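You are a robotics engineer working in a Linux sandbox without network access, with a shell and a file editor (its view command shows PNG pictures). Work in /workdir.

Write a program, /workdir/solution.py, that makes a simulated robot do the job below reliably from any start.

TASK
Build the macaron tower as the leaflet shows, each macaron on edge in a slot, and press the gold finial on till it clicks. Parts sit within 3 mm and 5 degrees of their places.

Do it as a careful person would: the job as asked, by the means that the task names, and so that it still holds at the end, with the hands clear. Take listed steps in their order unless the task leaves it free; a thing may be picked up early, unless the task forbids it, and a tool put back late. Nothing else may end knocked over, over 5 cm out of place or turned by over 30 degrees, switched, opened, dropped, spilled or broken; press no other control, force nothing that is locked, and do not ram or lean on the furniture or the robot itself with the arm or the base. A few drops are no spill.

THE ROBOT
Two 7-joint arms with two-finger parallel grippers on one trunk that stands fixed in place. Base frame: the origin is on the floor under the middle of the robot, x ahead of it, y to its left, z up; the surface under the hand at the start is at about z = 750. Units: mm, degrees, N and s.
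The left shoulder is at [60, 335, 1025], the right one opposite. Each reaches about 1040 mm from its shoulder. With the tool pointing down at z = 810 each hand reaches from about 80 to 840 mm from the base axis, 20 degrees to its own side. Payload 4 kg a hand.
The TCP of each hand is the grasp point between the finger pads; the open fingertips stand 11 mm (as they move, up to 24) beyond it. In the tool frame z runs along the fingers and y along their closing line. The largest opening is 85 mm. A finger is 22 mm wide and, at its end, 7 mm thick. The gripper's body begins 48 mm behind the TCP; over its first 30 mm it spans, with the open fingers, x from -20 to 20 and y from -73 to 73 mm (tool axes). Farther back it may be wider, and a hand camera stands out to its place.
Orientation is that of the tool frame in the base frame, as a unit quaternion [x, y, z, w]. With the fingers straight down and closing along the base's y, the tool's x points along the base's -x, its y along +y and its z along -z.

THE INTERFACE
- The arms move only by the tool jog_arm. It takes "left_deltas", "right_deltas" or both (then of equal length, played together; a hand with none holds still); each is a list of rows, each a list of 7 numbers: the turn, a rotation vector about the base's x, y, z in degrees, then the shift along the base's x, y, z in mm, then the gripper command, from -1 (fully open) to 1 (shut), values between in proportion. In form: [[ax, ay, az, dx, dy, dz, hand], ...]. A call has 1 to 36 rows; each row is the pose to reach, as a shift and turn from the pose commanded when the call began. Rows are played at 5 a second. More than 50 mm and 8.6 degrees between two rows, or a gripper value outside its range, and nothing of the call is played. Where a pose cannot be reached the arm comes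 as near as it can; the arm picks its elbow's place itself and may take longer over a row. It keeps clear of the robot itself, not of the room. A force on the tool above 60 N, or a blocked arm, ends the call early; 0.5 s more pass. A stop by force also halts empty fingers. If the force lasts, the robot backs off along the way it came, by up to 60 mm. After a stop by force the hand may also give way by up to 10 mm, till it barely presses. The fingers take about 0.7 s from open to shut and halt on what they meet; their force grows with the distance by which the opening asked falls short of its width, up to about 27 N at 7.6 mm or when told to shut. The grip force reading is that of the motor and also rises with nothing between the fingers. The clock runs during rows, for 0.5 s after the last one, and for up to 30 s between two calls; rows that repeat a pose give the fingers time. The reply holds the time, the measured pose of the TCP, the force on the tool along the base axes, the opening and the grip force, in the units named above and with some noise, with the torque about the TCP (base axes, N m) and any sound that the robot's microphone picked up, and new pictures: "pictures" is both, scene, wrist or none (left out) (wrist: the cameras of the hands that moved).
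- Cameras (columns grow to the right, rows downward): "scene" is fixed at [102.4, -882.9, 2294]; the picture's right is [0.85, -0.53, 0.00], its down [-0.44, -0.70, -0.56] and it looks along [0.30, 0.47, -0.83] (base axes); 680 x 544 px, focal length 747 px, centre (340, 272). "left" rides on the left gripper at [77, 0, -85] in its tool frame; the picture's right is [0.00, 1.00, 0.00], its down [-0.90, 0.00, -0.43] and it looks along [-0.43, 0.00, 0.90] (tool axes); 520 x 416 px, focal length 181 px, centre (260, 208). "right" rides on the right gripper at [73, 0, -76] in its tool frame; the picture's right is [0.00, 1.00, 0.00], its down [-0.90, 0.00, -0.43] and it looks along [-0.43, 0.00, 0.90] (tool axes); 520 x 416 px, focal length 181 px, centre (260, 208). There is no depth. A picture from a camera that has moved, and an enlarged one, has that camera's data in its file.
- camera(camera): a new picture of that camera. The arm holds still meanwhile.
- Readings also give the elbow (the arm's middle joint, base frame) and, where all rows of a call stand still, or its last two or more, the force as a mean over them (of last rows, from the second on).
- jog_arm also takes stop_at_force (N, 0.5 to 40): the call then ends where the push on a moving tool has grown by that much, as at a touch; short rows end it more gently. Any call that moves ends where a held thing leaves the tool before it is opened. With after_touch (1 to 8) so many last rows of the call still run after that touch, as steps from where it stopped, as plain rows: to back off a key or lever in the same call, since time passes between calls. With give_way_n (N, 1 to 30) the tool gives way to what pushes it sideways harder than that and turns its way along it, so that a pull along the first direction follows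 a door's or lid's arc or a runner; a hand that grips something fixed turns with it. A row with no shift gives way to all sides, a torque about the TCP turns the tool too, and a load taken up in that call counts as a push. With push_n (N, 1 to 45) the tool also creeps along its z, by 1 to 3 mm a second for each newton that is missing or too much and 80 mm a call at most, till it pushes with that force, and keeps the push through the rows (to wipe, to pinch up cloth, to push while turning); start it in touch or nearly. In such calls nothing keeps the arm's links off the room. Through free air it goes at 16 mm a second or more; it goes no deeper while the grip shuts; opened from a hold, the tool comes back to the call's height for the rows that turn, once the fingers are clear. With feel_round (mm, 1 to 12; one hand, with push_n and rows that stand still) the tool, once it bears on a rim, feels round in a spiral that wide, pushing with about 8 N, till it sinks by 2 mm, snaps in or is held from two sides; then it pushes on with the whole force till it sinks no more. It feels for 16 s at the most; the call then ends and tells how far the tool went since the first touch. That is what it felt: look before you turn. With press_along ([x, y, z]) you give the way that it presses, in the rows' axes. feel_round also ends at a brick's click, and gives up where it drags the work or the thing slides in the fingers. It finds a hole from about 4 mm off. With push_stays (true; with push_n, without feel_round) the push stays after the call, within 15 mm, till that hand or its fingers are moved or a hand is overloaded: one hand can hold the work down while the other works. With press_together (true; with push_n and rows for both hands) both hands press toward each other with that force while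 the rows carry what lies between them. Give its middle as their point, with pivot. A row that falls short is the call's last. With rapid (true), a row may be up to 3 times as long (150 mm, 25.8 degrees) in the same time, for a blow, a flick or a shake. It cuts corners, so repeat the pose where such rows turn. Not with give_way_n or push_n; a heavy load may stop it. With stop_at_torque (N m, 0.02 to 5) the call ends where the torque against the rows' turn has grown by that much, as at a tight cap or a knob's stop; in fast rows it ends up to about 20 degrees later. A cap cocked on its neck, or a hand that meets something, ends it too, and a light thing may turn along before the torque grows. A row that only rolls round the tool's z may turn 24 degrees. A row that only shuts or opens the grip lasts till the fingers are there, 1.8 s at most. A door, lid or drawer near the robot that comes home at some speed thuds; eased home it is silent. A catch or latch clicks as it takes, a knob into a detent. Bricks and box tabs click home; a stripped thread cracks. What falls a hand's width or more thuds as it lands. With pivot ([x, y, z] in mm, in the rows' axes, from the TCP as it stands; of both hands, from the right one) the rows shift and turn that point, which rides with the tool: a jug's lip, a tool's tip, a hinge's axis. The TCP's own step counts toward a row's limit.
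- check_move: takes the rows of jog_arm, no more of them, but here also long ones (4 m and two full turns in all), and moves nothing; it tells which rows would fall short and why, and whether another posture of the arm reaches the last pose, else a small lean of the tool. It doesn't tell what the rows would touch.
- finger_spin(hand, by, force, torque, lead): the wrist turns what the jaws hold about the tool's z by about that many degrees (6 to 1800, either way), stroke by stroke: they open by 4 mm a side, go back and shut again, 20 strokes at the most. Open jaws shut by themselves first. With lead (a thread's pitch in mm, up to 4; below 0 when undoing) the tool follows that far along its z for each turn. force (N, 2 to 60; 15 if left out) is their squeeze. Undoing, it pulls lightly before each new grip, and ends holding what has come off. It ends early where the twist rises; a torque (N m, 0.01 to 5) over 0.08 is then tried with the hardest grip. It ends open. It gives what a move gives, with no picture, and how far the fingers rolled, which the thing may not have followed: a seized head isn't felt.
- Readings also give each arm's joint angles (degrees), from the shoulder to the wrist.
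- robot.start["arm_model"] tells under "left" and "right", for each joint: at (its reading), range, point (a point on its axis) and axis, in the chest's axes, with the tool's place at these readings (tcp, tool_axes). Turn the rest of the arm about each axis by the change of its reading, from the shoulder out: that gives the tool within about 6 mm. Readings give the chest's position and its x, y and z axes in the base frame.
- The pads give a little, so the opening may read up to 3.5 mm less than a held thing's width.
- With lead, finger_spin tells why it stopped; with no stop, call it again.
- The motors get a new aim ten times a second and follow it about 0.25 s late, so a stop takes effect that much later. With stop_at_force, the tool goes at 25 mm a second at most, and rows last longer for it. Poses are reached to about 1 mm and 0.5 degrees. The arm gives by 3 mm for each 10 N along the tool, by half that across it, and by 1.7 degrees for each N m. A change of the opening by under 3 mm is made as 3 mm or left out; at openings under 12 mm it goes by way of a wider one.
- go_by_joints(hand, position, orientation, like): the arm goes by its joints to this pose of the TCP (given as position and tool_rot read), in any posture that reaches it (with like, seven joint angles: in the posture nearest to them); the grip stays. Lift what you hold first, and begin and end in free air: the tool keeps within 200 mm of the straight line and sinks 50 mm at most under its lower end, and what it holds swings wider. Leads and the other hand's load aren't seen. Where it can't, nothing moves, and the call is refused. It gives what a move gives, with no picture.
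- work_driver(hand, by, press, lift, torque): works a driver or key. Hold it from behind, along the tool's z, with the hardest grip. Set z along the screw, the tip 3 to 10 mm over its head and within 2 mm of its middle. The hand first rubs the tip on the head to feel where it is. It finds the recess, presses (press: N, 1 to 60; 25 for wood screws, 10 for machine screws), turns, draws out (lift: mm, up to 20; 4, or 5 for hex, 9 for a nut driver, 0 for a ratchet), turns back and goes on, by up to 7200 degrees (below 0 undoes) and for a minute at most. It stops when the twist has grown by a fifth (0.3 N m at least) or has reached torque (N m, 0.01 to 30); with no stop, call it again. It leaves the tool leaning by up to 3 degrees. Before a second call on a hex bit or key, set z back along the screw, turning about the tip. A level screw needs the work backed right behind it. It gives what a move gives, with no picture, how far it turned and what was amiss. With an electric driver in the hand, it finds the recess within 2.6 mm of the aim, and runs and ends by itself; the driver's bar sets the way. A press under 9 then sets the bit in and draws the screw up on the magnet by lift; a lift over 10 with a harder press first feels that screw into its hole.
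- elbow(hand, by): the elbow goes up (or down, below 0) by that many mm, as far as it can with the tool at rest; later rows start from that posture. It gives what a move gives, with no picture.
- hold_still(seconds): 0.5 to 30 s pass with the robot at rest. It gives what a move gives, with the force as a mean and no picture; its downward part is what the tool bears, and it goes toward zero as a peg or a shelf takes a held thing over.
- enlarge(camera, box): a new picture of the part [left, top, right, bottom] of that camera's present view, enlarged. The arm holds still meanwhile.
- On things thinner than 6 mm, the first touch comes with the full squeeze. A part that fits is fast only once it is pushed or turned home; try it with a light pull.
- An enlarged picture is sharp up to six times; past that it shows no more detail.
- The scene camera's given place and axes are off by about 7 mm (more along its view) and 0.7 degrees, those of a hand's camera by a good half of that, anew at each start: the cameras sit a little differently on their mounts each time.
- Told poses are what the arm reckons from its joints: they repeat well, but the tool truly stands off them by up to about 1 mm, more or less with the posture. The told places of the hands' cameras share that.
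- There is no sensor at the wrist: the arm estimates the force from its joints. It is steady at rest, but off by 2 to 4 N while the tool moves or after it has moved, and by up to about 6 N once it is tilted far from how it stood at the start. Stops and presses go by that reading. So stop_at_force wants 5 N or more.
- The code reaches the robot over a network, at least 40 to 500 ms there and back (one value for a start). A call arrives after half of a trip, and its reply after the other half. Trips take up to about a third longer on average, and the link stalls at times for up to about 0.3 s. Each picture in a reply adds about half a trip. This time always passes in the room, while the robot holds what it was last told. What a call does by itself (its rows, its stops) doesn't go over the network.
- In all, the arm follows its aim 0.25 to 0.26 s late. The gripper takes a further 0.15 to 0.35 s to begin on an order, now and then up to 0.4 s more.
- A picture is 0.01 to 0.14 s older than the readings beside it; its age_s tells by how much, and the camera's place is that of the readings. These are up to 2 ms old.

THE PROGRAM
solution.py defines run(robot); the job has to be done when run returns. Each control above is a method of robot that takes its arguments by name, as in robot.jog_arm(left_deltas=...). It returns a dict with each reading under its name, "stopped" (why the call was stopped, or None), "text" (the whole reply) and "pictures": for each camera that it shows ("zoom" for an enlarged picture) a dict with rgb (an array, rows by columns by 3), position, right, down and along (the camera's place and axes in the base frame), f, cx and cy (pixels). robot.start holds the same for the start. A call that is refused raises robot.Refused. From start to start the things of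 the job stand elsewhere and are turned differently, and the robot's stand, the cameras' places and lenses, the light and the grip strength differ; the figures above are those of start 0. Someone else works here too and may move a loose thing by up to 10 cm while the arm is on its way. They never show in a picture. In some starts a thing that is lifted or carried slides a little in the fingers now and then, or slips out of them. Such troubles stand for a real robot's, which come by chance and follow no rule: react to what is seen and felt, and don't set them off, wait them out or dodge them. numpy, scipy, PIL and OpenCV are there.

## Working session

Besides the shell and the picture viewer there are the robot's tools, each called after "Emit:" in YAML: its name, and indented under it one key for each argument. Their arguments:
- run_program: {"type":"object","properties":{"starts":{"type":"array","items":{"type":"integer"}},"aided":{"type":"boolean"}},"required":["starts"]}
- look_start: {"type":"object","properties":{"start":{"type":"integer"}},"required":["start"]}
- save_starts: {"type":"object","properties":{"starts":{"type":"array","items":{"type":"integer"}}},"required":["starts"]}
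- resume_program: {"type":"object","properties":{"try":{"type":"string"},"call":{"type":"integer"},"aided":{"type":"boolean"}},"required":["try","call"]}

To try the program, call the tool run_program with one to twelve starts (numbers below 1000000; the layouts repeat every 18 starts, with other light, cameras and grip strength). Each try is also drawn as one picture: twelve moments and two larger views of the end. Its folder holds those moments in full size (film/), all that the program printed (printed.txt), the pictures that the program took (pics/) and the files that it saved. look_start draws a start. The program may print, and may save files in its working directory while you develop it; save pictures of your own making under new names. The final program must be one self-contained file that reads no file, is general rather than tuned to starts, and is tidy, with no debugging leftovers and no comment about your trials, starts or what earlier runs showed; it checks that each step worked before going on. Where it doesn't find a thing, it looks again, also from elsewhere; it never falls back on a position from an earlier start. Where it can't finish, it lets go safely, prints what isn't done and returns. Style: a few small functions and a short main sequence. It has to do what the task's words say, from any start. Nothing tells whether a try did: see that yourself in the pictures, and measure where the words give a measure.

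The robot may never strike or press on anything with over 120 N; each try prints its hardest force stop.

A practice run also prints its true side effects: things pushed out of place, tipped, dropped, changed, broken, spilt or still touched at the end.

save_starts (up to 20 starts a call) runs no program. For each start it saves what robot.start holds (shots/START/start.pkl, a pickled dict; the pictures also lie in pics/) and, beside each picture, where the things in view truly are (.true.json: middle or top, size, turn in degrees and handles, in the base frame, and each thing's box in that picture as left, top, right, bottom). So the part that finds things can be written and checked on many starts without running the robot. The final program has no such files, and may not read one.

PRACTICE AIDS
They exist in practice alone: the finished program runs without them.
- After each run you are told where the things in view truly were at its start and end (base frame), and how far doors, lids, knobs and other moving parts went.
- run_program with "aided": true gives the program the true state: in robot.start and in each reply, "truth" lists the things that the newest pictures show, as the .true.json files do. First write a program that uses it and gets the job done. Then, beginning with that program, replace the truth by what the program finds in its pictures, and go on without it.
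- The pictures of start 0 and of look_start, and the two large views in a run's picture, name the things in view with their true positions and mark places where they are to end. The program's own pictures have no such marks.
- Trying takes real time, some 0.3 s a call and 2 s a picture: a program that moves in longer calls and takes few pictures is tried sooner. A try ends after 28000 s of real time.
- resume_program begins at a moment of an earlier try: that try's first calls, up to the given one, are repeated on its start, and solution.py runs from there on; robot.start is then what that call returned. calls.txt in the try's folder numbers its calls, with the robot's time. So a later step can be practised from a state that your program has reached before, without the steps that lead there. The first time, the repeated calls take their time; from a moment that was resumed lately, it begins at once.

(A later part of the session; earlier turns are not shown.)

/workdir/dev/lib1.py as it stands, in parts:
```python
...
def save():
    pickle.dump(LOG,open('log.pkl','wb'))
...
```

View /workdir/tmp/ends.png

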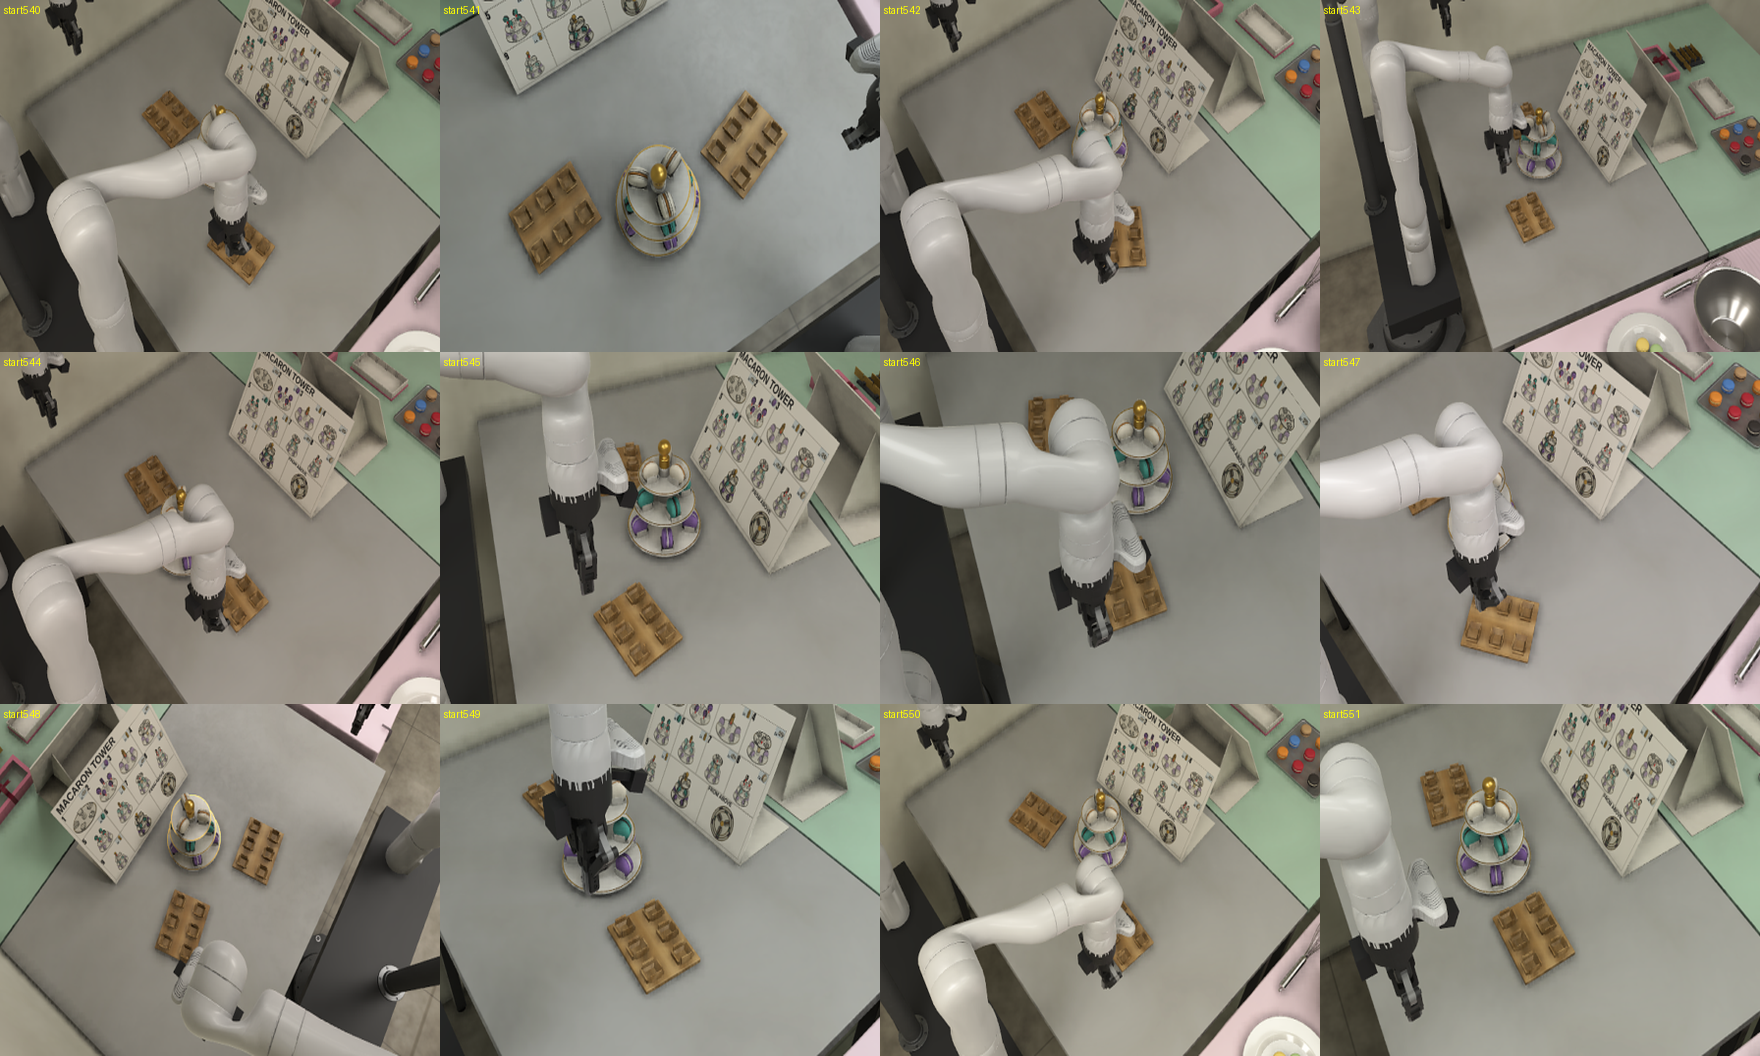

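```bash
cd /workdir && cat dev/full.py; python3 dev/full.py 052
```

```text
"""the hand-camera views of each plate when full: python3 dev/full.py 047"""
import sys,glob,json,cv2,numpy as np
from PIL import Image,ImageDraw
ds=sorted(glob.glob(f'/workdir/runs/{sys.argv[1]}*'),key=lambda s:int(s.split('start')[1]))
W,H=290,232; M=Image.new('RGB',(W*6,H*((len(ds)*2+5)//6)))
for i,d in enumerate(ds):
    best={}
    for p in sorted(glob.glob(d+'/pics/*_zoom.png'),key=lambda p:int(p.split('/')[-1].split('_')[0])):
        j=json.load(open(p[:-3]+'json'))
        if j['position'][2]<950: continue
        a=np.float32(Image.open(p).convert('RGB').resize((130,104))); r,g,b=a.transpose(2,0,1); l=a.mean(2)+10
        m={'p':((r+b)/2-g)/l>.2,'t':((g-r)/l>.45)}
        for k,n,o in(('p',5,'t'),('t',4,None)):
            c,_,st,_=cv2.connectedComponentsWithStats(cv2.morphologyEx(np.uint8(m[k]),cv2.MORPH_CLOSE,np.ones((5,5))))
            big=np.sort(st[1:,4])[::-1]
            if len(big)>=n and big[n-1]>best.get(k,(0,))[0] and big[0]<900: best[k]=(big[n-1],p)
    for q,k in enumerate('pt'):
        if k in best:
            im=Image.open(best[k][1]).convert('RGB').resize((W,H),Image.LANCZOS); ImageDraw.Draw(im).text((3,3),d.split('_')[-1]+' '+best[k][1].split('/')[-1],fill=(255,255,0)); n=2*i+q; M.paste(im,(W*(n%6),H*(n//6)))
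M.save('/workdir/tmp/full.png')
```

View /workdir/tmp/full.png

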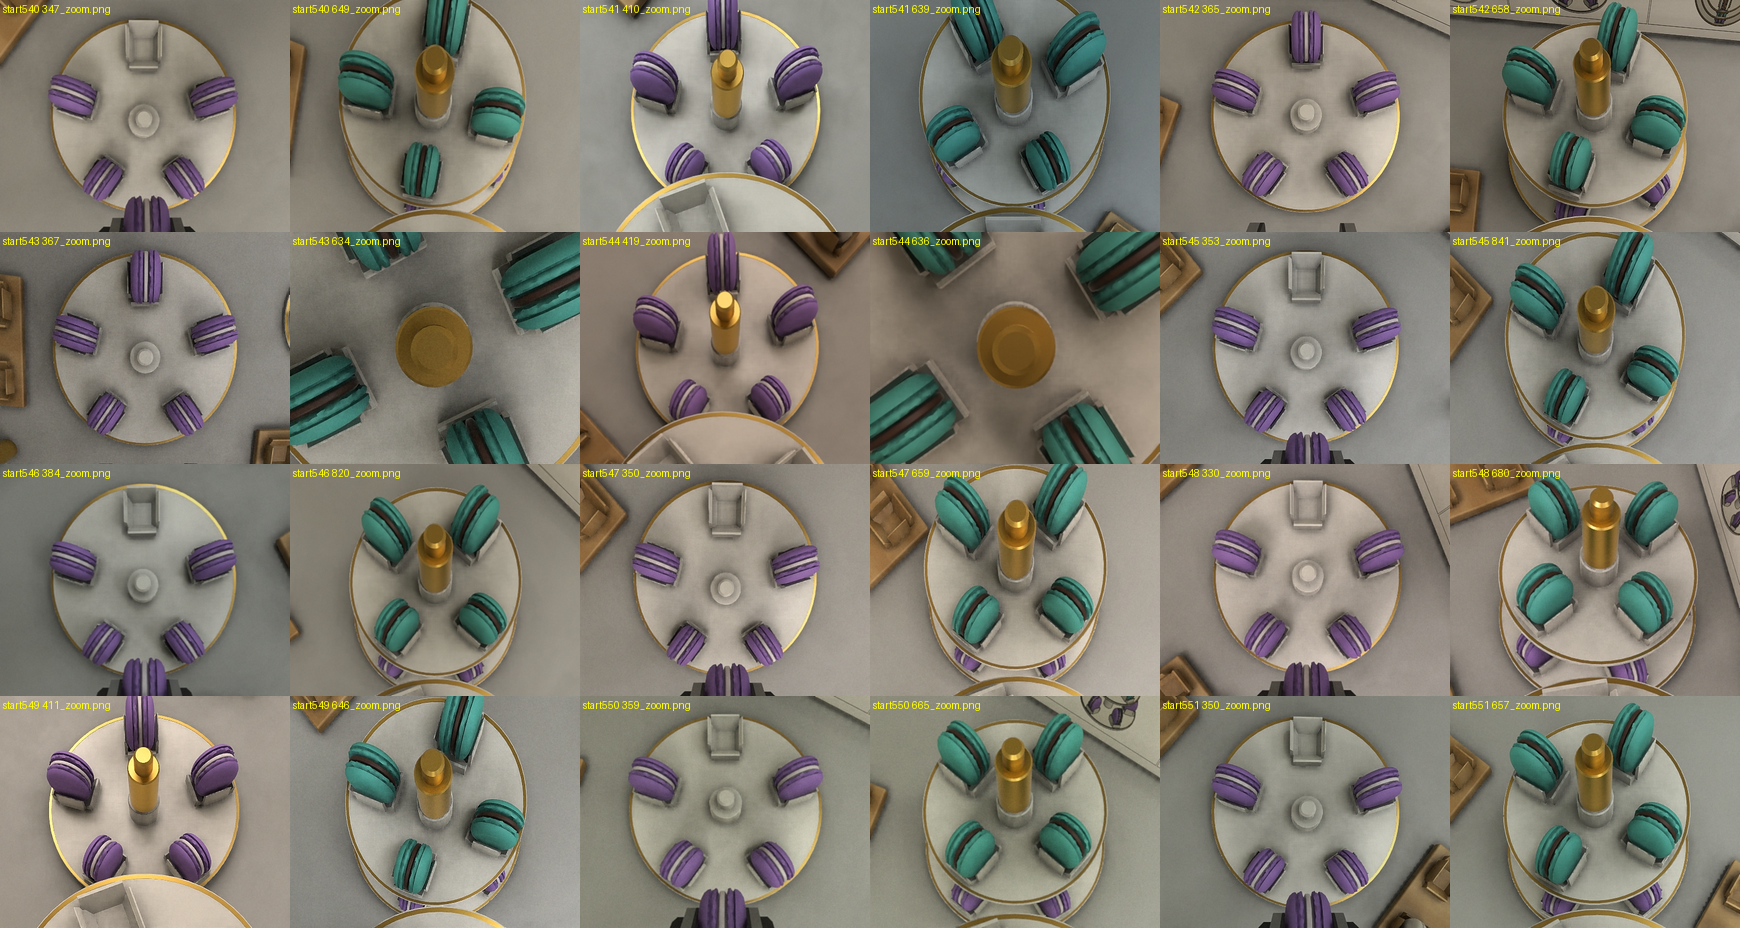

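```bash
cd /workdir && sed -i "s/c,_,st,_=cv2.connectedComponentsWithStats/m[k][-12:]=0; c,_,st,_=cv2.connectedComponentsWithStats/" dev/full.py && python3 dev/full.py 052 && python3 -c "
from PIL import Image
M=Image.open('tmp/full.png'); W,H=290,232
N=Image.new('RGB',(W*6,H*2))
for i in range(12):
    n=2*i; N.paste(M.crop((W*(n%6),H*(n//6),W*(n%6+1),H*(n//6+1))),(W*(i%6),H*(i//6)))
N.save('tmp/p52.png')"
```

```text
(no output)
```

View /workdir/tmp/p52.png

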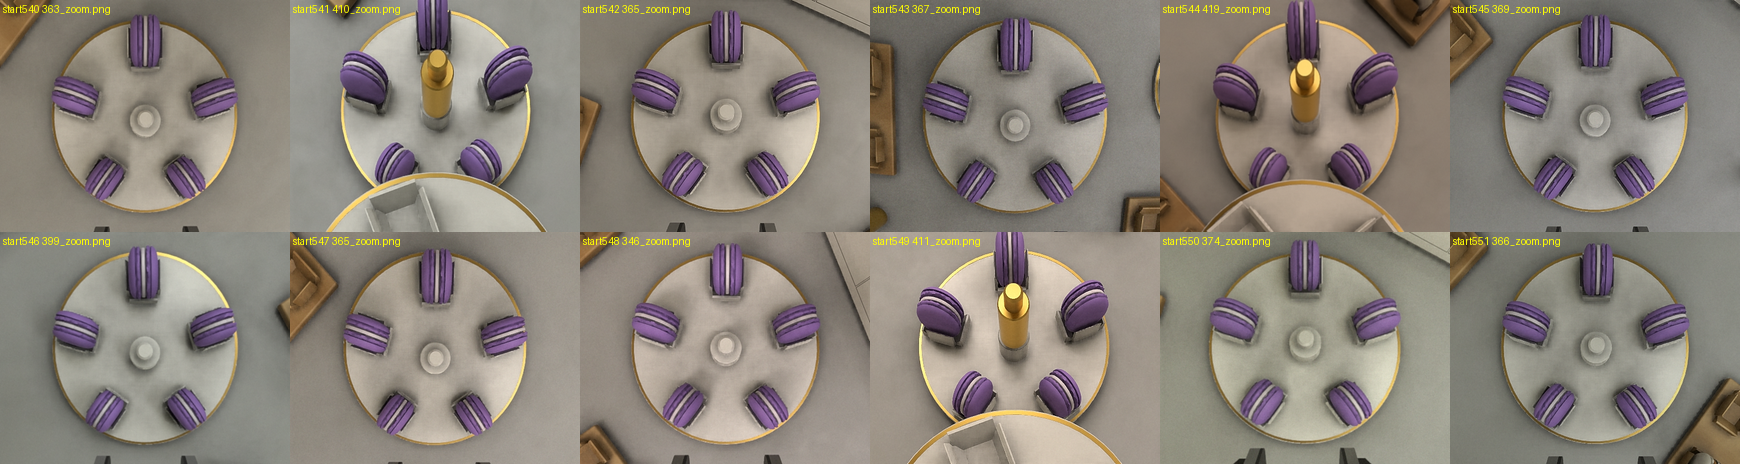

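Emit:
run_program:
  starts: [552,553,554,555,556,557,20018,31029,42040,53051,64062,75073]

```text
start 552: the program ran to its end; ended at 974 s after 863 calls; force stops 0; side effects: none; picture: runs/053_start552/film.png
truly, at the start (base frame, mm): tower base middle [662.0, -8.0, 773.0], turned 102.0 degrees; tower column middle [707.0, 394.0, 776.0], turned -32.0 degrees; large tier middle [858.0, 271.0, 768.0], turned -84.0 degrees; tower column middle [599.0, -386.0, 776.0], turned 95.0 degrees; small tier middle [853.0, -297.0, 768.0], turned -86.0 degrees; purple macaron middle [627.0, 272.0, 780.0], turned 2.0 degrees; purple macaron middle [612.0, -234.0, 780.0], turned -1.0 degrees; purple macaron middle [706.0, 160.0, 780.0], turned 2.0 degrees; purple macaron middle [687.0, -177.0, 780.0], turned -1.0 degrees; purple macaron middle [632.0, 156.0, 780.0], turned 2.0 degrees; teal macaron middle [686.0, -235.0, 780.0], turned -1.0 degrees; teal macaron middle [630.0, 214.0, 780.0], turned 2.0 degrees; teal macaron middle [701.0, 275.0, 780.0], turned 2.0 degrees; teal macaron middle [612.0, -292.0, 780.0], turned -1.0 degrees; white macaron middle [613.0, -176.0, 780.0], turned -1.0 degrees; white macaron middle [703.0, 218.0, 780.0], turned 2.0 degrees
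truly, at the end (base frame, mm): tower base middle [662.0, -8.0, 773.0], turned 102.0 degrees; large tier middle [663.0, -8.0, 842.0], turned -114.0 degrees; small tier middle [663.0, -9.0, 906.0], turned -113.0 degrees; purple macaron middle [599.0, 19.0, 784.0], turned -24.0 degrees; purple macaron middle [616.0, -60.0, 784.0], turned 48.0 degrees; purple macaron middle [669.0, 60.0, 784.0], turned -96.0 degrees; purple macaron middle [729.0, 6.0, 784.0], turned 12.0 degrees; teal macaron middle [614.0, 13.0, 848.0], turned -24.0 degrees; teal macaron middle [685.0, 40.0, 848.0], turned 66.0 degrees; white macaron middle [668.0, -48.0, 912.0], turned 97.0 degrees; white macaron middle [626.0, 6.0, 912.0], turned -23.0 degrees; white macaron middle [694.0, 13.0, 912.0], turned 37.0 degrees; tower finial middle [663.0, -9.0, 941.0], turned -45.0 degrees; macaron rack middle [649.0, -234.0, 763.0], turned -91.0 degrees
Trying again: the finial is not in its place.
The tower is built.

start 553: the program ran to its end; ended at 992 s after 822 calls; force stops 0; side effects: none; picture: runs/053_start553/film.png
truly, at the start (base frame, mm): tower base middle [723.0, 44.0, 773.0], turned -94.0 degrees; tower column middle [742.0, 446.0, 776.0], turned -145.0 degrees; large tier middle [769.0, 264.0, 768.0], turned -73.0 degrees; tower column middle [456.0, -285.0, 776.0], turned -122.0 degrees; small tier middle [800.0, -151.0, 768.0], turned 173.0 degrees; purple macaron middle [498.0, 237.0, 780.0], turned -5.0 degrees; purple macaron middle [604.0, -193.0, 780.0], turned 3.0 degrees; purple macaron middle [562.0, 115.0, 780.0], turned -5.0 degrees; purple macaron middle [675.0, -132.0, 780.0], turned 3.0 degrees; purple macaron middle [489.0, 121.0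, 780.0], turned -5.0 degrees; teal macaron middle [678.0, -190.0, 780.0], turned 3.0 degrees; teal macaron middle [494.0, 179.0, 780.0], turned -5.0 degrees; teal macaron middle [572.0, 230.0, 780.0], turned -5.0 degrees; teal macaron middle [607.0, -251.0, 780.0], turned 3.0 degrees; white macaron middle [601.0, -136.0, 780.0], turned 3.0 degrees; white macaron middle [567.0, 173.0, 780.0], turned -5.0 degrees
truly, at the end (base frame, mm): tower base middle [723.0, 44.0, 773.0], turned -94.0 degrees; large tier middle [724.0, 44.0, 842.0], turned -94.0 degrees; small tier middle [725.0, 45.0, 906.0], turned 148.0 degrees; purple macaron middle [777.0, -1.0, 784.0], turned -39.0 degrees; purple macaron middle [697.0, -22.0, 784.0], turned 68.0 degrees; purple macaron middle [707.0, 111.0, 784.0], turned -76.0 degrees; purple macaron middle [783.0, 82.0, 784.0], turned 34.0 degrees; purple macaron middle [655.0, 48.0, 784.0], turned -4.0 degrees; teal macaron middle [720.0, -11.0, 848.0], turned 86.0 degrees; teal macaron middle [778.0, 40.0, 848.0], turned -4.0 degrees; teal macaron middle [728.0, 99.0, 848.0], turned 86.0 degrees; teal macaron middle [671.0, 48.0, 848.0], turned -4.0 degrees; white macaron middle [684.0, 47.0, 912.0], turned -2.0 degrees; white macaron middle [744.0, 8.0, 912.0], turned -62.0 degrees; white macaron middle [746.0, 80.0, 912.0], turned 58.0 degrees; tower finial middle [725.0, 45.0, 941.0], turned 73.0 degrees
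The tower is built.

start 554: the program ran to its end; ended at 1095 s after 896 calls; force stops 0; side effects: none; picture: runs/053_start554/film.png
truly, at the start (base frame, mm): tower base middle [689.0, 98.0, 773.0], turned -92.0 degrees; tower column middle [466.0, 397.0, 776.0], turned -176.0 degrees; large tier middle [795.0, 369.0, 768.0], turned -93.0 degrees; tower column middle [809.0, -107.0, 776.0], turned 68.0 degrees; small tier middle [859.0, -227.0, 768.0], turned 166.0 degrees; purple macaron middle [550.0, 361.0, 780.0], turned 0.0 degrees; purple macaron middle [545.0, -119.0, 780.0], turned -33.0 degrees; purple macaron middle [623.0, 244.0, 780.0], turned 0.0 degrees; purple macaron middle [639.0, -111.0, 780.0], turned -33.0 degrees; purple macaron middle [549.0, 245.0, 780.0], turned 0.0 degrees; teal macaron middle [607.0, -159.0, 780.0], turned -33.0 degrees; teal macaron middle [549.0, 303.0, 780.0], turned 0.0 degrees; teal macaron middle [624.0, 360.0, 780.0], turned 0.0 degrees; teal macaron middle [513.0, -167.0, 780.0], turned -33.0 degrees; white macaron middle [577.0, -70.0, 780.0], turned -33.0 degrees; white macaron middle [623.0, 302.0, 780.0], turned 0.0 degrees
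truly, at the end (base frame, mm): tower base middle [689.0, 98.0, 773.0], turned -92.0 degrees; large tier middle [689.0, 98.0, 842.0], turned -92.0 degrees; small tier middle [690.0, 99.0, 906.0], turned 150.0 degrees; purple macaron middle [668.0, 166.0, 784.0], turned -73.0 degrees; purple macaron middle [745.0, 137.0, 784.0], turned 34.0 degrees; purple macaron middle [619.0, 100.0, 784.0], turned -1.0 degrees; teal macaron middle [692.0, 151.0, 848.0], turned -92.0 degrees; teal macaron middle [634.0, 100.0, 848.0], turned -2.0 degrees; white macaron middle [652.0, 99.0, 912.0], turned 0.0 degrees; white macaron middle [710.0, 62.0, 912.0], turned -60.0 degrees; white macaron middle [711.0, 133.0, 912.0], turned 62.0 degrees; tower finial middle [690.0, 99.0, 941.0], turned 145.0 degrees; macaron rack middle [586.0, 302.0, 763.0], turned -90.0 degrees; macaron rack middle [576.0, -139.0, 763.0], turned -123.0 degrees
Trying again: the fingers missed the large tier.
The tower is built.

start 555: the program ran to its end; ended at 969 s after 809 calls; force stops 0; side effects: none; picture: runs/053_start555/film.png
truly, at the start (base frame, mm): tower base middle [604.0, -4.0, 773.0], turned -89.0 degrees; tower column middle [627.0, 381.0, 776.0], turned 87.0 degrees; large tier middle [779.0, 303.0, 768.0], turned -4.0 degrees; tower column middle [679.0, -404.0, 776.0], turned 68.0 degrees; small tier middle [823.0, -389.0, 768.0], turned -87.0 degrees; purple macaron middle [518.0, 301.0, 780.0], turned -11.0 degrees; purple macaron middle [495.0, -233.0, 780.0], turned -4.0 degrees; purple macaron middle [569.0, 173.0, 780.0], turned -11.0 degrees; purple macaron middle [573.0, -181.0, 780.0], turned -4.0 degrees; purple macaron middle [497.0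, 187.0, 780.0], turned -11.0 degrees; teal macaron middle [569.0, -239.0, 780.0], turned -4.0 degrees; teal macaron middle [507.0, 244.0, 780.0], turned -11.0 degrees; teal macaron middle [591.0, 287.0, 780.0], turned -11.0 degrees; teal macaron middle [491.0, -291.0, 780.0], turned -4.0 degrees; white macaron middle [499.0, -175.0, 780.0], turned -4.0 degrees; white macaron middle [580.0, 230.0, 780.0], turned -11.0 degrees
truly, at the end (base frame, mm): tower base middle [604.0, -4.0, 773.0], turned -89.0 degrees; large tier middle [605.0, -4.0, 842.0], turned -90.0 degrees; small tier middle [606.0, -4.0, 906.0], turned -89.0 degrees; purple macaron middle [533.0, -6.0, 784.0], turned 1.0 degrees; purple macaron middle [583.0, -70.0, 784.0], turned 73.0 degrees; purple macaron middle [660.0, -44.0, 784.0], turned -35.0 degrees; teal macaron middle [660.0, -5.0, 848.0], turned 1.0 degrees; teal macaron middle [551.0, -5.0, 848.0], turned 0.0 degrees; teal macaron middle [605.0, -57.0, 848.0], turned 90.0 degrees; white macaron middle [624.0, 30.0, 912.0], turned 61.0 degrees; white macaron middle [626.0, -37.0, 912.0], turned -59.0 degrees; white macaron middle [567.0, -5.0, 912.0], turned 1.0 degrees; tower finial middle [606.0, -4.0, 941.0], turned -129.0 degrees; macaron rack middle [532.0, -236.0, 763.0], turned -94.0 degrees; macaron rack middle [544.0, 237.0, 763.0], turned -101.0 degrees
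The tower is built.

start 556: the program ran to its end; ended at 886 s after 777 calls; force stops 0; side effects: none; picture: runs/053_start556/film.png
truly, at the start (base frame, mm): tower base middle [634.0, 98.0, 773.0], turned -179.0 degrees; tower column middle [549.0, 517.0, 776.0], turned -121.0 degrees; large tier middle [796.0, 486.0, 768.0], turned 113.0 degrees; tower column middle [554.0, -343.0, 776.0], turned -42.0 degrees; small tier middle [787.0, -286.0, 768.0], turned -176.0 degrees; purple macaron middle [504.0, 390.0, 780.0], turned 2.0 degrees; purple macaron middle [577.0, -154.0, 780.0], turned -12.0 degrees; purple macaron middle [583.0, 277.0, 780.0], turned 2.0 degrees; purple macaron middle [661.0, -113.0, 780.0], turned -12.0 degrees; purple macaron middle [509.0, 274.0, 780.0], turned 2.0 degrees; teal macaron middle [649.0, -169.0, 780.0], turned -12.0 degrees; teal macaron middle [507.0, 332.0, 780.0], turned 2.0 degrees; teal macaron middle [578.0, 393.0, 780.0], turned 2.0 degrees; teal macaron middle [565.0, -211.0, 780.0], turned -12.0 degrees; white macaron middle [588.0, -98.0, 780.0], turned -12.0 degrees; white macaron middle [581.0, 335.0, 780.0], turned 2.0 degrees
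truly, at the end (base frame, mm): tower base middle [634.0, 98.0, 773.0], turned -179.0 degrees; large tier middle [635.0, 98.0, 842.0], turned 73.0 degrees; small tier middle [635.0, 98.0, 906.0], turned -108.0 degrees; purple macaron middle [633.0, 169.0, 784.0], turned -89.0 degrees; purple macaron middle [568.0, 118.0, 784.0], turned -17.0 degrees; purple macaron middle [677.0, 42.0, 784.0], turned -53.0 degrees; purple macaron middle [595.0, 42.0, 784.0], turned 55.0 degrees; purple macaron middle [702.0, 121.0, 784.0], turned 19.0 degrees; teal macaron middle [650.0, 149.0, 848.0], turned 73.0 degrees; teal macaron middle [583.0, 114.0, 848.0], turned -17.0 degrees; teal macaron middle [687.0, 81.0, 848.0], turned -17.0 degrees; teal macaron middle [619.0, 48.0, 848.0], turned 73.0 degrees; white macaron middle [644.0, 59.0, 912.0], turned -78.0 degrees; white macaron middle [598.0, 110.0, 912.0], turned -18.0 degrees; white macaron middle [664.0, 125.0, 912.0], turned 41.0 degrees; tower finial middle [635.0, 98.0, 941.0], turned 92.0 degrees
The tower is built.

start 557: the program ran to its end; ended at 917 s after 812 calls; force stops 0; side effects: none; picture: runs/053_start557/film.png
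truly, at the start (base frame, mm): tower base middle [620.0, -69.0, 773.0], turned -97.0 degrees; tower column middle [611.0, 333.0, 776.0], turned -94.0 degrees; large tier middle [747.0, 226.0, 768.0], turned -92.0 degrees; tower column middle [515.0, -443.0, 776.0], turned 3.0 degrees; small tier middle [777.0, -396.0, 768.0], turned -124.0 degrees; purple macaron middle [470.0, 195.0, 780.0], turned 28.0 degrees; purple macaron middle [487.0, -299.0, 780.0], turned -1.0 degrees; purple macaron middle [590.0, 127.0, 780.0], turned 28.0 degrees; purple macaron middle [561.0, -242.0, 780.0], turned -1.0 degrees; purple macaron middle [524.0, 93.0, 780.0], turned 28.0 degrees; teal macaron middle [561.0, -300.0, 780.0], turned -1.0 degrees; teal macaron middle [497.0, 144.0, 780.0], turned 28.0 degrees; teal macaron middle [535.0, 230.0, 780.0], turned 28.0 degrees; teal macaron middle [486.0, -357.0, 780.0], turned -1.0 degrees; white macaron middle [487.0, -241.0, 780.0], turned -1.0 degrees; white macaron middle [562.0, 179.0, 780.0], turned 28.0 degrees
truly, at the end (base frame, mm): tower base middle [620.0, -69.0, 773.0], turned -97.0 degrees; large tier middle [620.0, -69.0, 842.0], turned -95.0 degrees; small tier middle [620.0, -69.0, 906.0], turned -95.0 degrees; purple macaron middle [607.0, -2.0, 784.0], turned -79.0 degrees; purple macaron middle [590.0, -134.0, 784.0], turned 65.0 degrees; purple macaron middle [552.0, -61.0, 784.0], turned -7.0 degrees; purple macaron middle [680.0, -36.0, 784.0], turned 29.0 degrees; teal macaron middle [675.0, -75.0, 848.0], turned -4.0 degrees; teal macaron middle [625.0, -17.0, 848.0], turned -95.0 degrees; teal macaron middle [568.0, -64.0, 848.0], turned -5.0 degrees; teal macaron middle [615.0, -123.0, 848.0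], turned 85.0 degrees; white macaron middle [644.0, -35.0, 912.0], turned 55.0 degrees; white macaron middle [636.0, -104.0, 912.0], turned -65.0 degrees; white macaron middle [581.0, -66.0, 912.0], turned -5.0 degrees; tower finial middle [620.0, -69.0, 941.0], turned 80.0 degrees; macaron rack middle [524.0, -302.0, 763.0], turned -91.0 degrees
The tower is built.

start 20018: the program ran to its end; ended at 882 s after 796 calls; force stops 0; side effects: none; picture: runs/053_start20018/film.png
truly, at the start (base frame, mm): tower base middle [690.0, 49.0, 773.0], turned -176.0 degrees; tower column middle [523.0, 388.0, 776.0], turned 75.0 degrees; large tier middle [833.0, 389.0, 768.0], turned 18.0 degrees; tower column middle [402.0, -264.0, 776.0], turned -7.0 degrees; small tier middle [854.0, -261.0, 768.0], turned 154.0 degrees; purple macaron middle [553.0, 318.0, 780.0], turned 0.0 degrees; purple macaron middle [557.0, -190.0, 780.0], turned -33.0 degrees; purple macaron middle [627.0, 202.0, 780.0], turned 0.0 degrees; purple macaron middle [650.0, -181.0, 780.0], turned -33.0 degrees; purple macaron middle [553.0, 202.0, 780.0], turned 0.0 degrees; teal macaron middle [619.0, -229.0, 780.0], turned -33.0 degrees; teal macaron middle [553.0, 260.0, 780.0], turned 0.0 degrees; teal macaron middle [627.0, 318.0, 780.0], turned 0.0 degrees; teal macaron middle [525.0, -238.0, 780.0], turned -33.0 degrees; white macaron middle [588.0, -141.0, 780.0], turned -33.0 degrees; white macaron middle [627.0, 260.0, 780.0], turned 0.0 degrees
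truly, at the end (base frame, mm): tower base middle [690.0, 49.0, 773.0], turned -176.0 degrees; large tier middle [691.0, 49.0, 842.0], turned -15.0 degrees; small tier middle [692.0, 49.0, 906.0], turned 137.0 degrees; purple macaron middle [654.0, -9.0, 784.0], turned 58.0 degrees; purple macaron middle [622.0, 66.0, 784.0], turned -14.0 degrees; purple macaron middle [686.0, 118.0, 784.0], turned -87.0 degrees; teal macaron middle [704.0, 102.0, 848.0], turned 75.0 degrees; teal macaron middle [640.0, 63.0, 848.0], turned -15.0 degrees; teal macaron middle [677.0, -5.0, 848.0], turned 75.0 degrees; white macaron middle [653.0, 57.0, 912.0], turned -12.0 degrees; white macaron middle [704.0, 12.0, 912.0], turned -73.0 degrees; white macaron middle [718.0, 78.0, 912.0], turned 48.0 degrees; tower finial middle [692.0, 49.0, 941.0], turned -102.0 degrees; macaron rack middle [590.0, 260.0, 763.0], turned -90.0 degrees; macaron rack middle [587.0, -210.0, 763.0], turned -122.0 degrees
The tower is built.

start 31029: the program ran to its end; ended at 1134 s after 879 calls; force stops 0; side effects: none; picture: runs/053_start31029/film.png
truly, at the start (base frame, mm): tower base middle [604.0, -4.0, 773.0], turned -89.0 degrees; tower column middle [627.0, 381.0, 776.0], turned 87.0 degrees; large tier middle [779.0, 303.0, 768.0], turned -4.0 degrees; tower column middle [679.0, -404.0, 776.0], turned 68.0 degrees; small tier middle [823.0, -389.0, 768.0], turned -87.0 degrees; purple macaron middle [518.0, 301.0, 780.0], turned -11.0 degrees; purple macaron middle [495.0, -233.0, 780.0], turned -4.0 degrees; purple macaron middle [569.0, 173.0, 780.0], turned -11.0 degrees; purple macaron middle [573.0, -181.0, 780.0], turned -4.0 degrees; purple macaron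 middle [497.0, 187.0, 780.0], turned -11.0 degrees; teal macaron middle [569.0, -239.0, 780.0], turned -4.0 degrees; teal macaron middle [507.0, 244.0, 780.0], turned -11.0 degrees; teal macaron middle [591.0, 287.0, 780.0], turned -11.0 degrees; teal macaron middle [491.0, -291.0, 780.0], turned -4.0 degrees; white macaron middle [499.0, -175.0, 780.0], turned -4.0 degrees; white macaron middle [580.0, 230.0, 780.0], turned -11.0 degrees
truly, at the end (base frame, mm): tower base middle [604.0, -4.0, 773.0], turned -89.0 degrees; large tier middle [605.0, -4.0, 842.0], turned -88.0 degrees; small tier middle [605.0, -4.0, 906.0], turned -88.0 degrees; purple macaron middle [535.0, -6.0, 784.0], turned 1.0 degrees; purple macaron middle [583.0, -71.0, 784.0], turned 72.0 degrees; teal macaron middle [551.0, -7.0, 848.0], turned 3.0 degrees; white macaron middle [567.0, -5.0, 912.0], turned 2.0 degrees; white macaron middle [626.0, -37.0, 912.0], turned -59.0 degrees; white macaron middle [624.0, 32.0, 912.0], turned 62.0 degrees; tower finial middle [605.0, -4.0, 941.0], turned -131.0 degrees; macaron rack middle [532.0, -236.0, 763.0], turned -94.0 degrees; macaron rack middle [544.0, 237.0, 763.0], turned -100.0 degrees
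Trying again: the small tier slipped out of the fingers.
The tower is built.

start 42040: the program ran to its end; ended at 1066 s after 859 calls; force stops 0; side effects: none; picture: runs/053_start42040/film.png
truly, at the start (base frame, mm): tower base middle [722.0, 45.0, 773.0], turned -94.0 degrees; tower column middle [639.0, 414.0, 776.0], turned 11.0 degrees; large tier middle [834.0, 386.0, 768.0], turned -86.0 degrees; tower column middle [592.0, -365.0, 776.0], turned -100.0 degrees; small tier middle [850.0, -330.0, 768.0], turned -143.0 degrees; purple macaron middle [554.0, 308.0, 780.0], turned 15.0 degrees; purple macaron middle [554.0, -213.0, 780.0], turned -3.0 degrees; purple macaron middle [655.0, 215.0, 780.0], turned 15.0 degrees; purple macaron middle [630.0, -159.0, 780.0], turned -3.0 degrees; purple macaron middle [584.0, 196.0, 780.0], turned 15.0 degrees; teal macaron middle [628.0, -217.0, 780.0], turned -3.0 degrees; teal macaron middle [569.0, 252.0, 780.0], turned 15.0 degrees; teal macaron middle [625.0, 327.0, 780.0], turned 15.0 degrees; teal macaron middle [551.0, -271.0, 780.0], turned -3.0 degrees; white macaron middle [556.0, -155.0, 780.0], turned -3.0 degrees; white macaron middle [640.0, 271.0, 780.0], turned 15.0 degrees
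truly, at the end (base frame, mm): tower base middle [722.0, 45.0, 773.0], turned -94.0 degrees; large tier middle [723.0, 45.0, 842.0], turned -94.0 degrees; small tier middle [723.0, 46.0, 906.0], turned -92.0 degrees; purple macaron middle [776.0, 0.0, 784.0], turned -39.0 degrees; purple macaron middle [781.0, 83.0, 784.0], turned 32.0 degrees; purple macaron middle [706.0, 112.0, 784.0], turned -76.0 degrees; purple macaron middle [695.0, -21.0, 784.0], turned 68.0 degrees; purple macaron middle [653.0, 49.0, 784.0], turned -4.0 degrees; teal macaron middle [719.0, -9.0, 848.0], turned 86.0 degrees; teal macaron middle [727.0, 100.0, 848.0], turned -94.0 degrees; teal macaron middle [668.0, 50.0, 848.0], turned -4.0 degrees; white macaron middle [746.0, 81.0, 912.0], turned 58.0 degrees; white macaron middle [742.0, 12.0, 912.0], turned -62.0 degrees; white macaron middle [682.0, 47.0, 912.0], turned -2.0 degrees; tower finial middle [723.0, 46.0, 941.0], turned 109.0 degrees; macaron rack middle [604.0, 262.0, 763.0], turned -75.0 degrees
Trying again: the finial slipped out of the fingers.
The tower is built.

start 53051: the program ran to its end; ended at 1041 s after 790 calls; force stops 0; side effects: none; picture: runs/053_start53051/film.png
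truly, at the start (base frame, mm): tower base middle [649.0, 0.0, 773.0], turned -86.0 degrees; tower column middle [478.0, 115.0, 776.0], turned 92.0 degrees; large tier middle [807.0, 357.0, 768.0], turned 156.0 degrees; tower column middle [727.0, -179.0, 776.0], turned -166.0 degrees; small tier middle [774.0, -359.0, 768.0], turned 1.0 degrees; purple macaron middle [569.0, 290.0, 780.0], turned -10.0 degrees; purple macaron middle [464.0, -243.0, 780.0], turned 18.0 degrees; purple macaron middle [621.0, 163.0, 780.0], turned -10.0 degrees; purple macaron middle [516.0, -165.0, 780.0], turned 18.0 degrees; purple macaron middle [548.0, 176.0, 780.0], turned -10.0 degrees; teal macaron middle [534.0, -221.0, 780.0], turned 18.0 degrees; teal macaron middle [558.0, 233.0, 780.0], turned -10.0 degrees; teal macaron middle [642.0, 277.0, 780.0], turned -10.0 degrees; teal macaron middle [481.0, -298.0, 780.0], turned 18.0 degrees; white macaron middle [446.0, -188.0, 780.0], turned 18.0 degrees; white macaron middle [631.0, 220.0, 780.0], turned -10.0 degrees
truly, at the end (base frame, mm): tower base middle [649.0, 1.0, 773.0], turned -86.0 degrees; large tier middle [650.0, 0.0, 842.0], turned 93.0 degrees; small tier middle [651.0, 1.0, 906.0], turned 36.0 degrees; purple macaron middle [708.0, -35.0, 784.0], turned -32.0 degrees; purple macaron middle [579.0, -4.0, 784.0], turned 4.0 degrees; teal macaron middle [653.0, -52.0, 848.0], turned 93.0 degrees; teal macaron middle [597.0, -2.0, 848.0], turned 3.0 degrees; white macaron middle [667.0, 36.0, 912.0], turned 66.0 degrees; white macaron middle [673.0, -31.0, 912.0], turned -54.0 degrees; white macaron middle [612.0, -4.0, 912.0], turned 6.0 degrees; tower finial middle [651.0, 1.0, 941.0], turned -96.0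 degrees; macaron rack middle [499.0, -233.0, 763.0], turned -72.0 degrees; macaron rack middle [595.0, 227.0, 763.0], turned -100.0 degrees
The tower is built.

start 64062: the program ran to its end; ended at 1015 s after 807 calls; force stops 0; side effects: none; picture: runs/053_start64062/film.png
truly, at the start (base frame, mm): tower base middle [640.0, -13.0, 773.0], turned -80.0 degrees; tower column middle [435.0, 233.0, 776.0], turned -134.0 degrees; large tier middle [768.0, 252.0, 768.0], turned -90.0 degrees; tower column middle [521.0, -397.0, 776.0], turned -154.0 degrees; small tier middle [753.0, -338.0, 768.0], turned -76.0 degrees; purple macaron middle [559.0, 274.0, 780.0], turned 3.0 degrees; purple macaron middle [483.0, -258.0, 780.0], turned 11.0 degrees; purple macaron middle [639.0, 162.0, 780.0], turned 3.0 degrees; purple macaron middle [545.0, -187.0, 780.0], turned 11.0 degrees; purple macaron middle [565.0, 158.0, 780.0], turned 3.0 degrees; teal macaron middle [556.0, -244.0, 780.0], turned 11.0 degrees; teal macaron middle [562.0, 216.0, 780.0], turned 3.0 degrees; teal macaron middle [633.0, 278.0, 780.0], turned 3.0 degrees; teal macaron middle [494.0, -315.0, 780.0], turned 11.0 degrees; white macaron middle [473.0, -201.0, 780.0], turned 11.0 degrees; white macaron middle [636.0, 220.0, 780.0], turned 3.0 degrees
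truly, at the end (base frame, mm): tower base middle [640.0, -13.0, 773.0], turned -80.0 degrees; large tier middle [640.0, -14.0, 842.0], turned -80.0 degrees; small tier middle [640.0, -13.0, 906.0], turned -80.0 degrees; purple macaron middle [701.0, -44.0, 784.0], turned -26.0 degrees; purple macaron middle [629.0, -83.0, 784.0], turned 81.0 degrees; purple macaron middle [571.0, -25.0, 784.0], turned 10.0 degrees; teal macaron middle [648.0, -66.0, 848.0], turned 100.0 degrees; teal macaron middle [588.0, -23.0, 848.0], turned 9.0 degrees; white macaron middle [653.0, 26.0, 912.0], turned 70.0 degrees; white macaron middle [667.0, -45.0, 912.0], turned -50.0 degrees; white macaron middle [602.0, -19.0, 912.0], turned 10.0 degrees; tower finial middle [640.0, -13.0, 941.0], turned -115.0 degrees; macaron rack middle [520.0, -250.0, 763.0], turned -79.0 degrees; macaron rack middle [599.0, 218.0, 763.0], turned -87.0 degrees
The tower is built.

start 75073: the program ran to its end; ended at 1096 s after 820 calls; force stops 0; side effects: none; picture: runs/053_start75073/film.png
truly, at the start (base frame, mm): tower base middle [723.0, 44.0, 773.0], turned -94.0 degrees; tower column middle [742.0, 446.0, 776.0], turned -145.0 degrees; large tier middle [769.0, 264.0, 768.0], turned -73.0 degrees; tower column middle [456.0, -285.0, 776.0], turned -122.0 degrees; small tier middle [800.0, -151.0, 768.0], turned 173.0 degrees; purple macaron middle [498.0, 237.0, 780.0], turned -5.0 degrees; purple macaron middle [604.0, -193.0, 780.0], turned 3.0 degrees; purple macaron middle [562.0, 115.0, 780.0], turned -5.0 degrees; purple macaron middle [675.0, -132.0, 780.0], turned 3.0 degrees; purple macaron middle [489.0, 121.0, 780.0], turned -5.0 degrees;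 teal macaron middle [678.0, -190.0, 780.0], turned 3.0 degrees; teal macaron middle [494.0, 179.0, 780.0], turned -5.0 degrees; teal macaron middle [572.0, 230.0, 780.0], turned -5.0 degrees; teal macaron middle [607.0, -251.0, 780.0], turned 3.0 degrees; white macaron middle [601.0, -136.0, 780.0], turned 3.0 degrees; white macaron middle [567.0, 173.0, 780.0], turned -5.0 degrees
truly, at the end (base frame, mm): tower base middle [723.0, 44.0, 773.0], turned -94.0 degrees; large tier middle [723.0, 44.0, 842.0], turned -94.0 degrees; small tier middle [724.0, 45.0, 906.0], turned 148.0 degrees; purple macaron middle [777.0, 0.0, 784.0], turned -40.0 degrees; purple macaron middle [783.0, 82.0, 784.0], turned 32.0 degrees; purple macaron middle [707.0, 111.0, 784.0], turned -76.0 degrees; purple macaron middle [696.0, -22.0, 784.0], turned 68.0 degrees; purple macaron middle [655.0, 48.0, 784.0], turned -4.0 degrees; teal macaron middle [719.0, -9.0, 848.0], turned 86.0 degrees; teal macaron middle [727.0, 99.0, 848.0], turned -94.0 degrees; teal macaron middle [668.0, 48.0, 848.0], turned -4.0 degrees; white macaron middle [683.0, 47.0, 912.0], turned -1.0 degrees; white macaron middle [742.0, 11.0, 912.0], turned -62.0 degrees; white macaron middle [745.0, 79.0, 912.0], turned 58.0 degrees; tower finial middle [724.0, 45.0, 941.0], turned 73.0 degrees; macaron rack middle [530.0, 176.0, 763.0], turned -95.0 degrees
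The tower is built.
```

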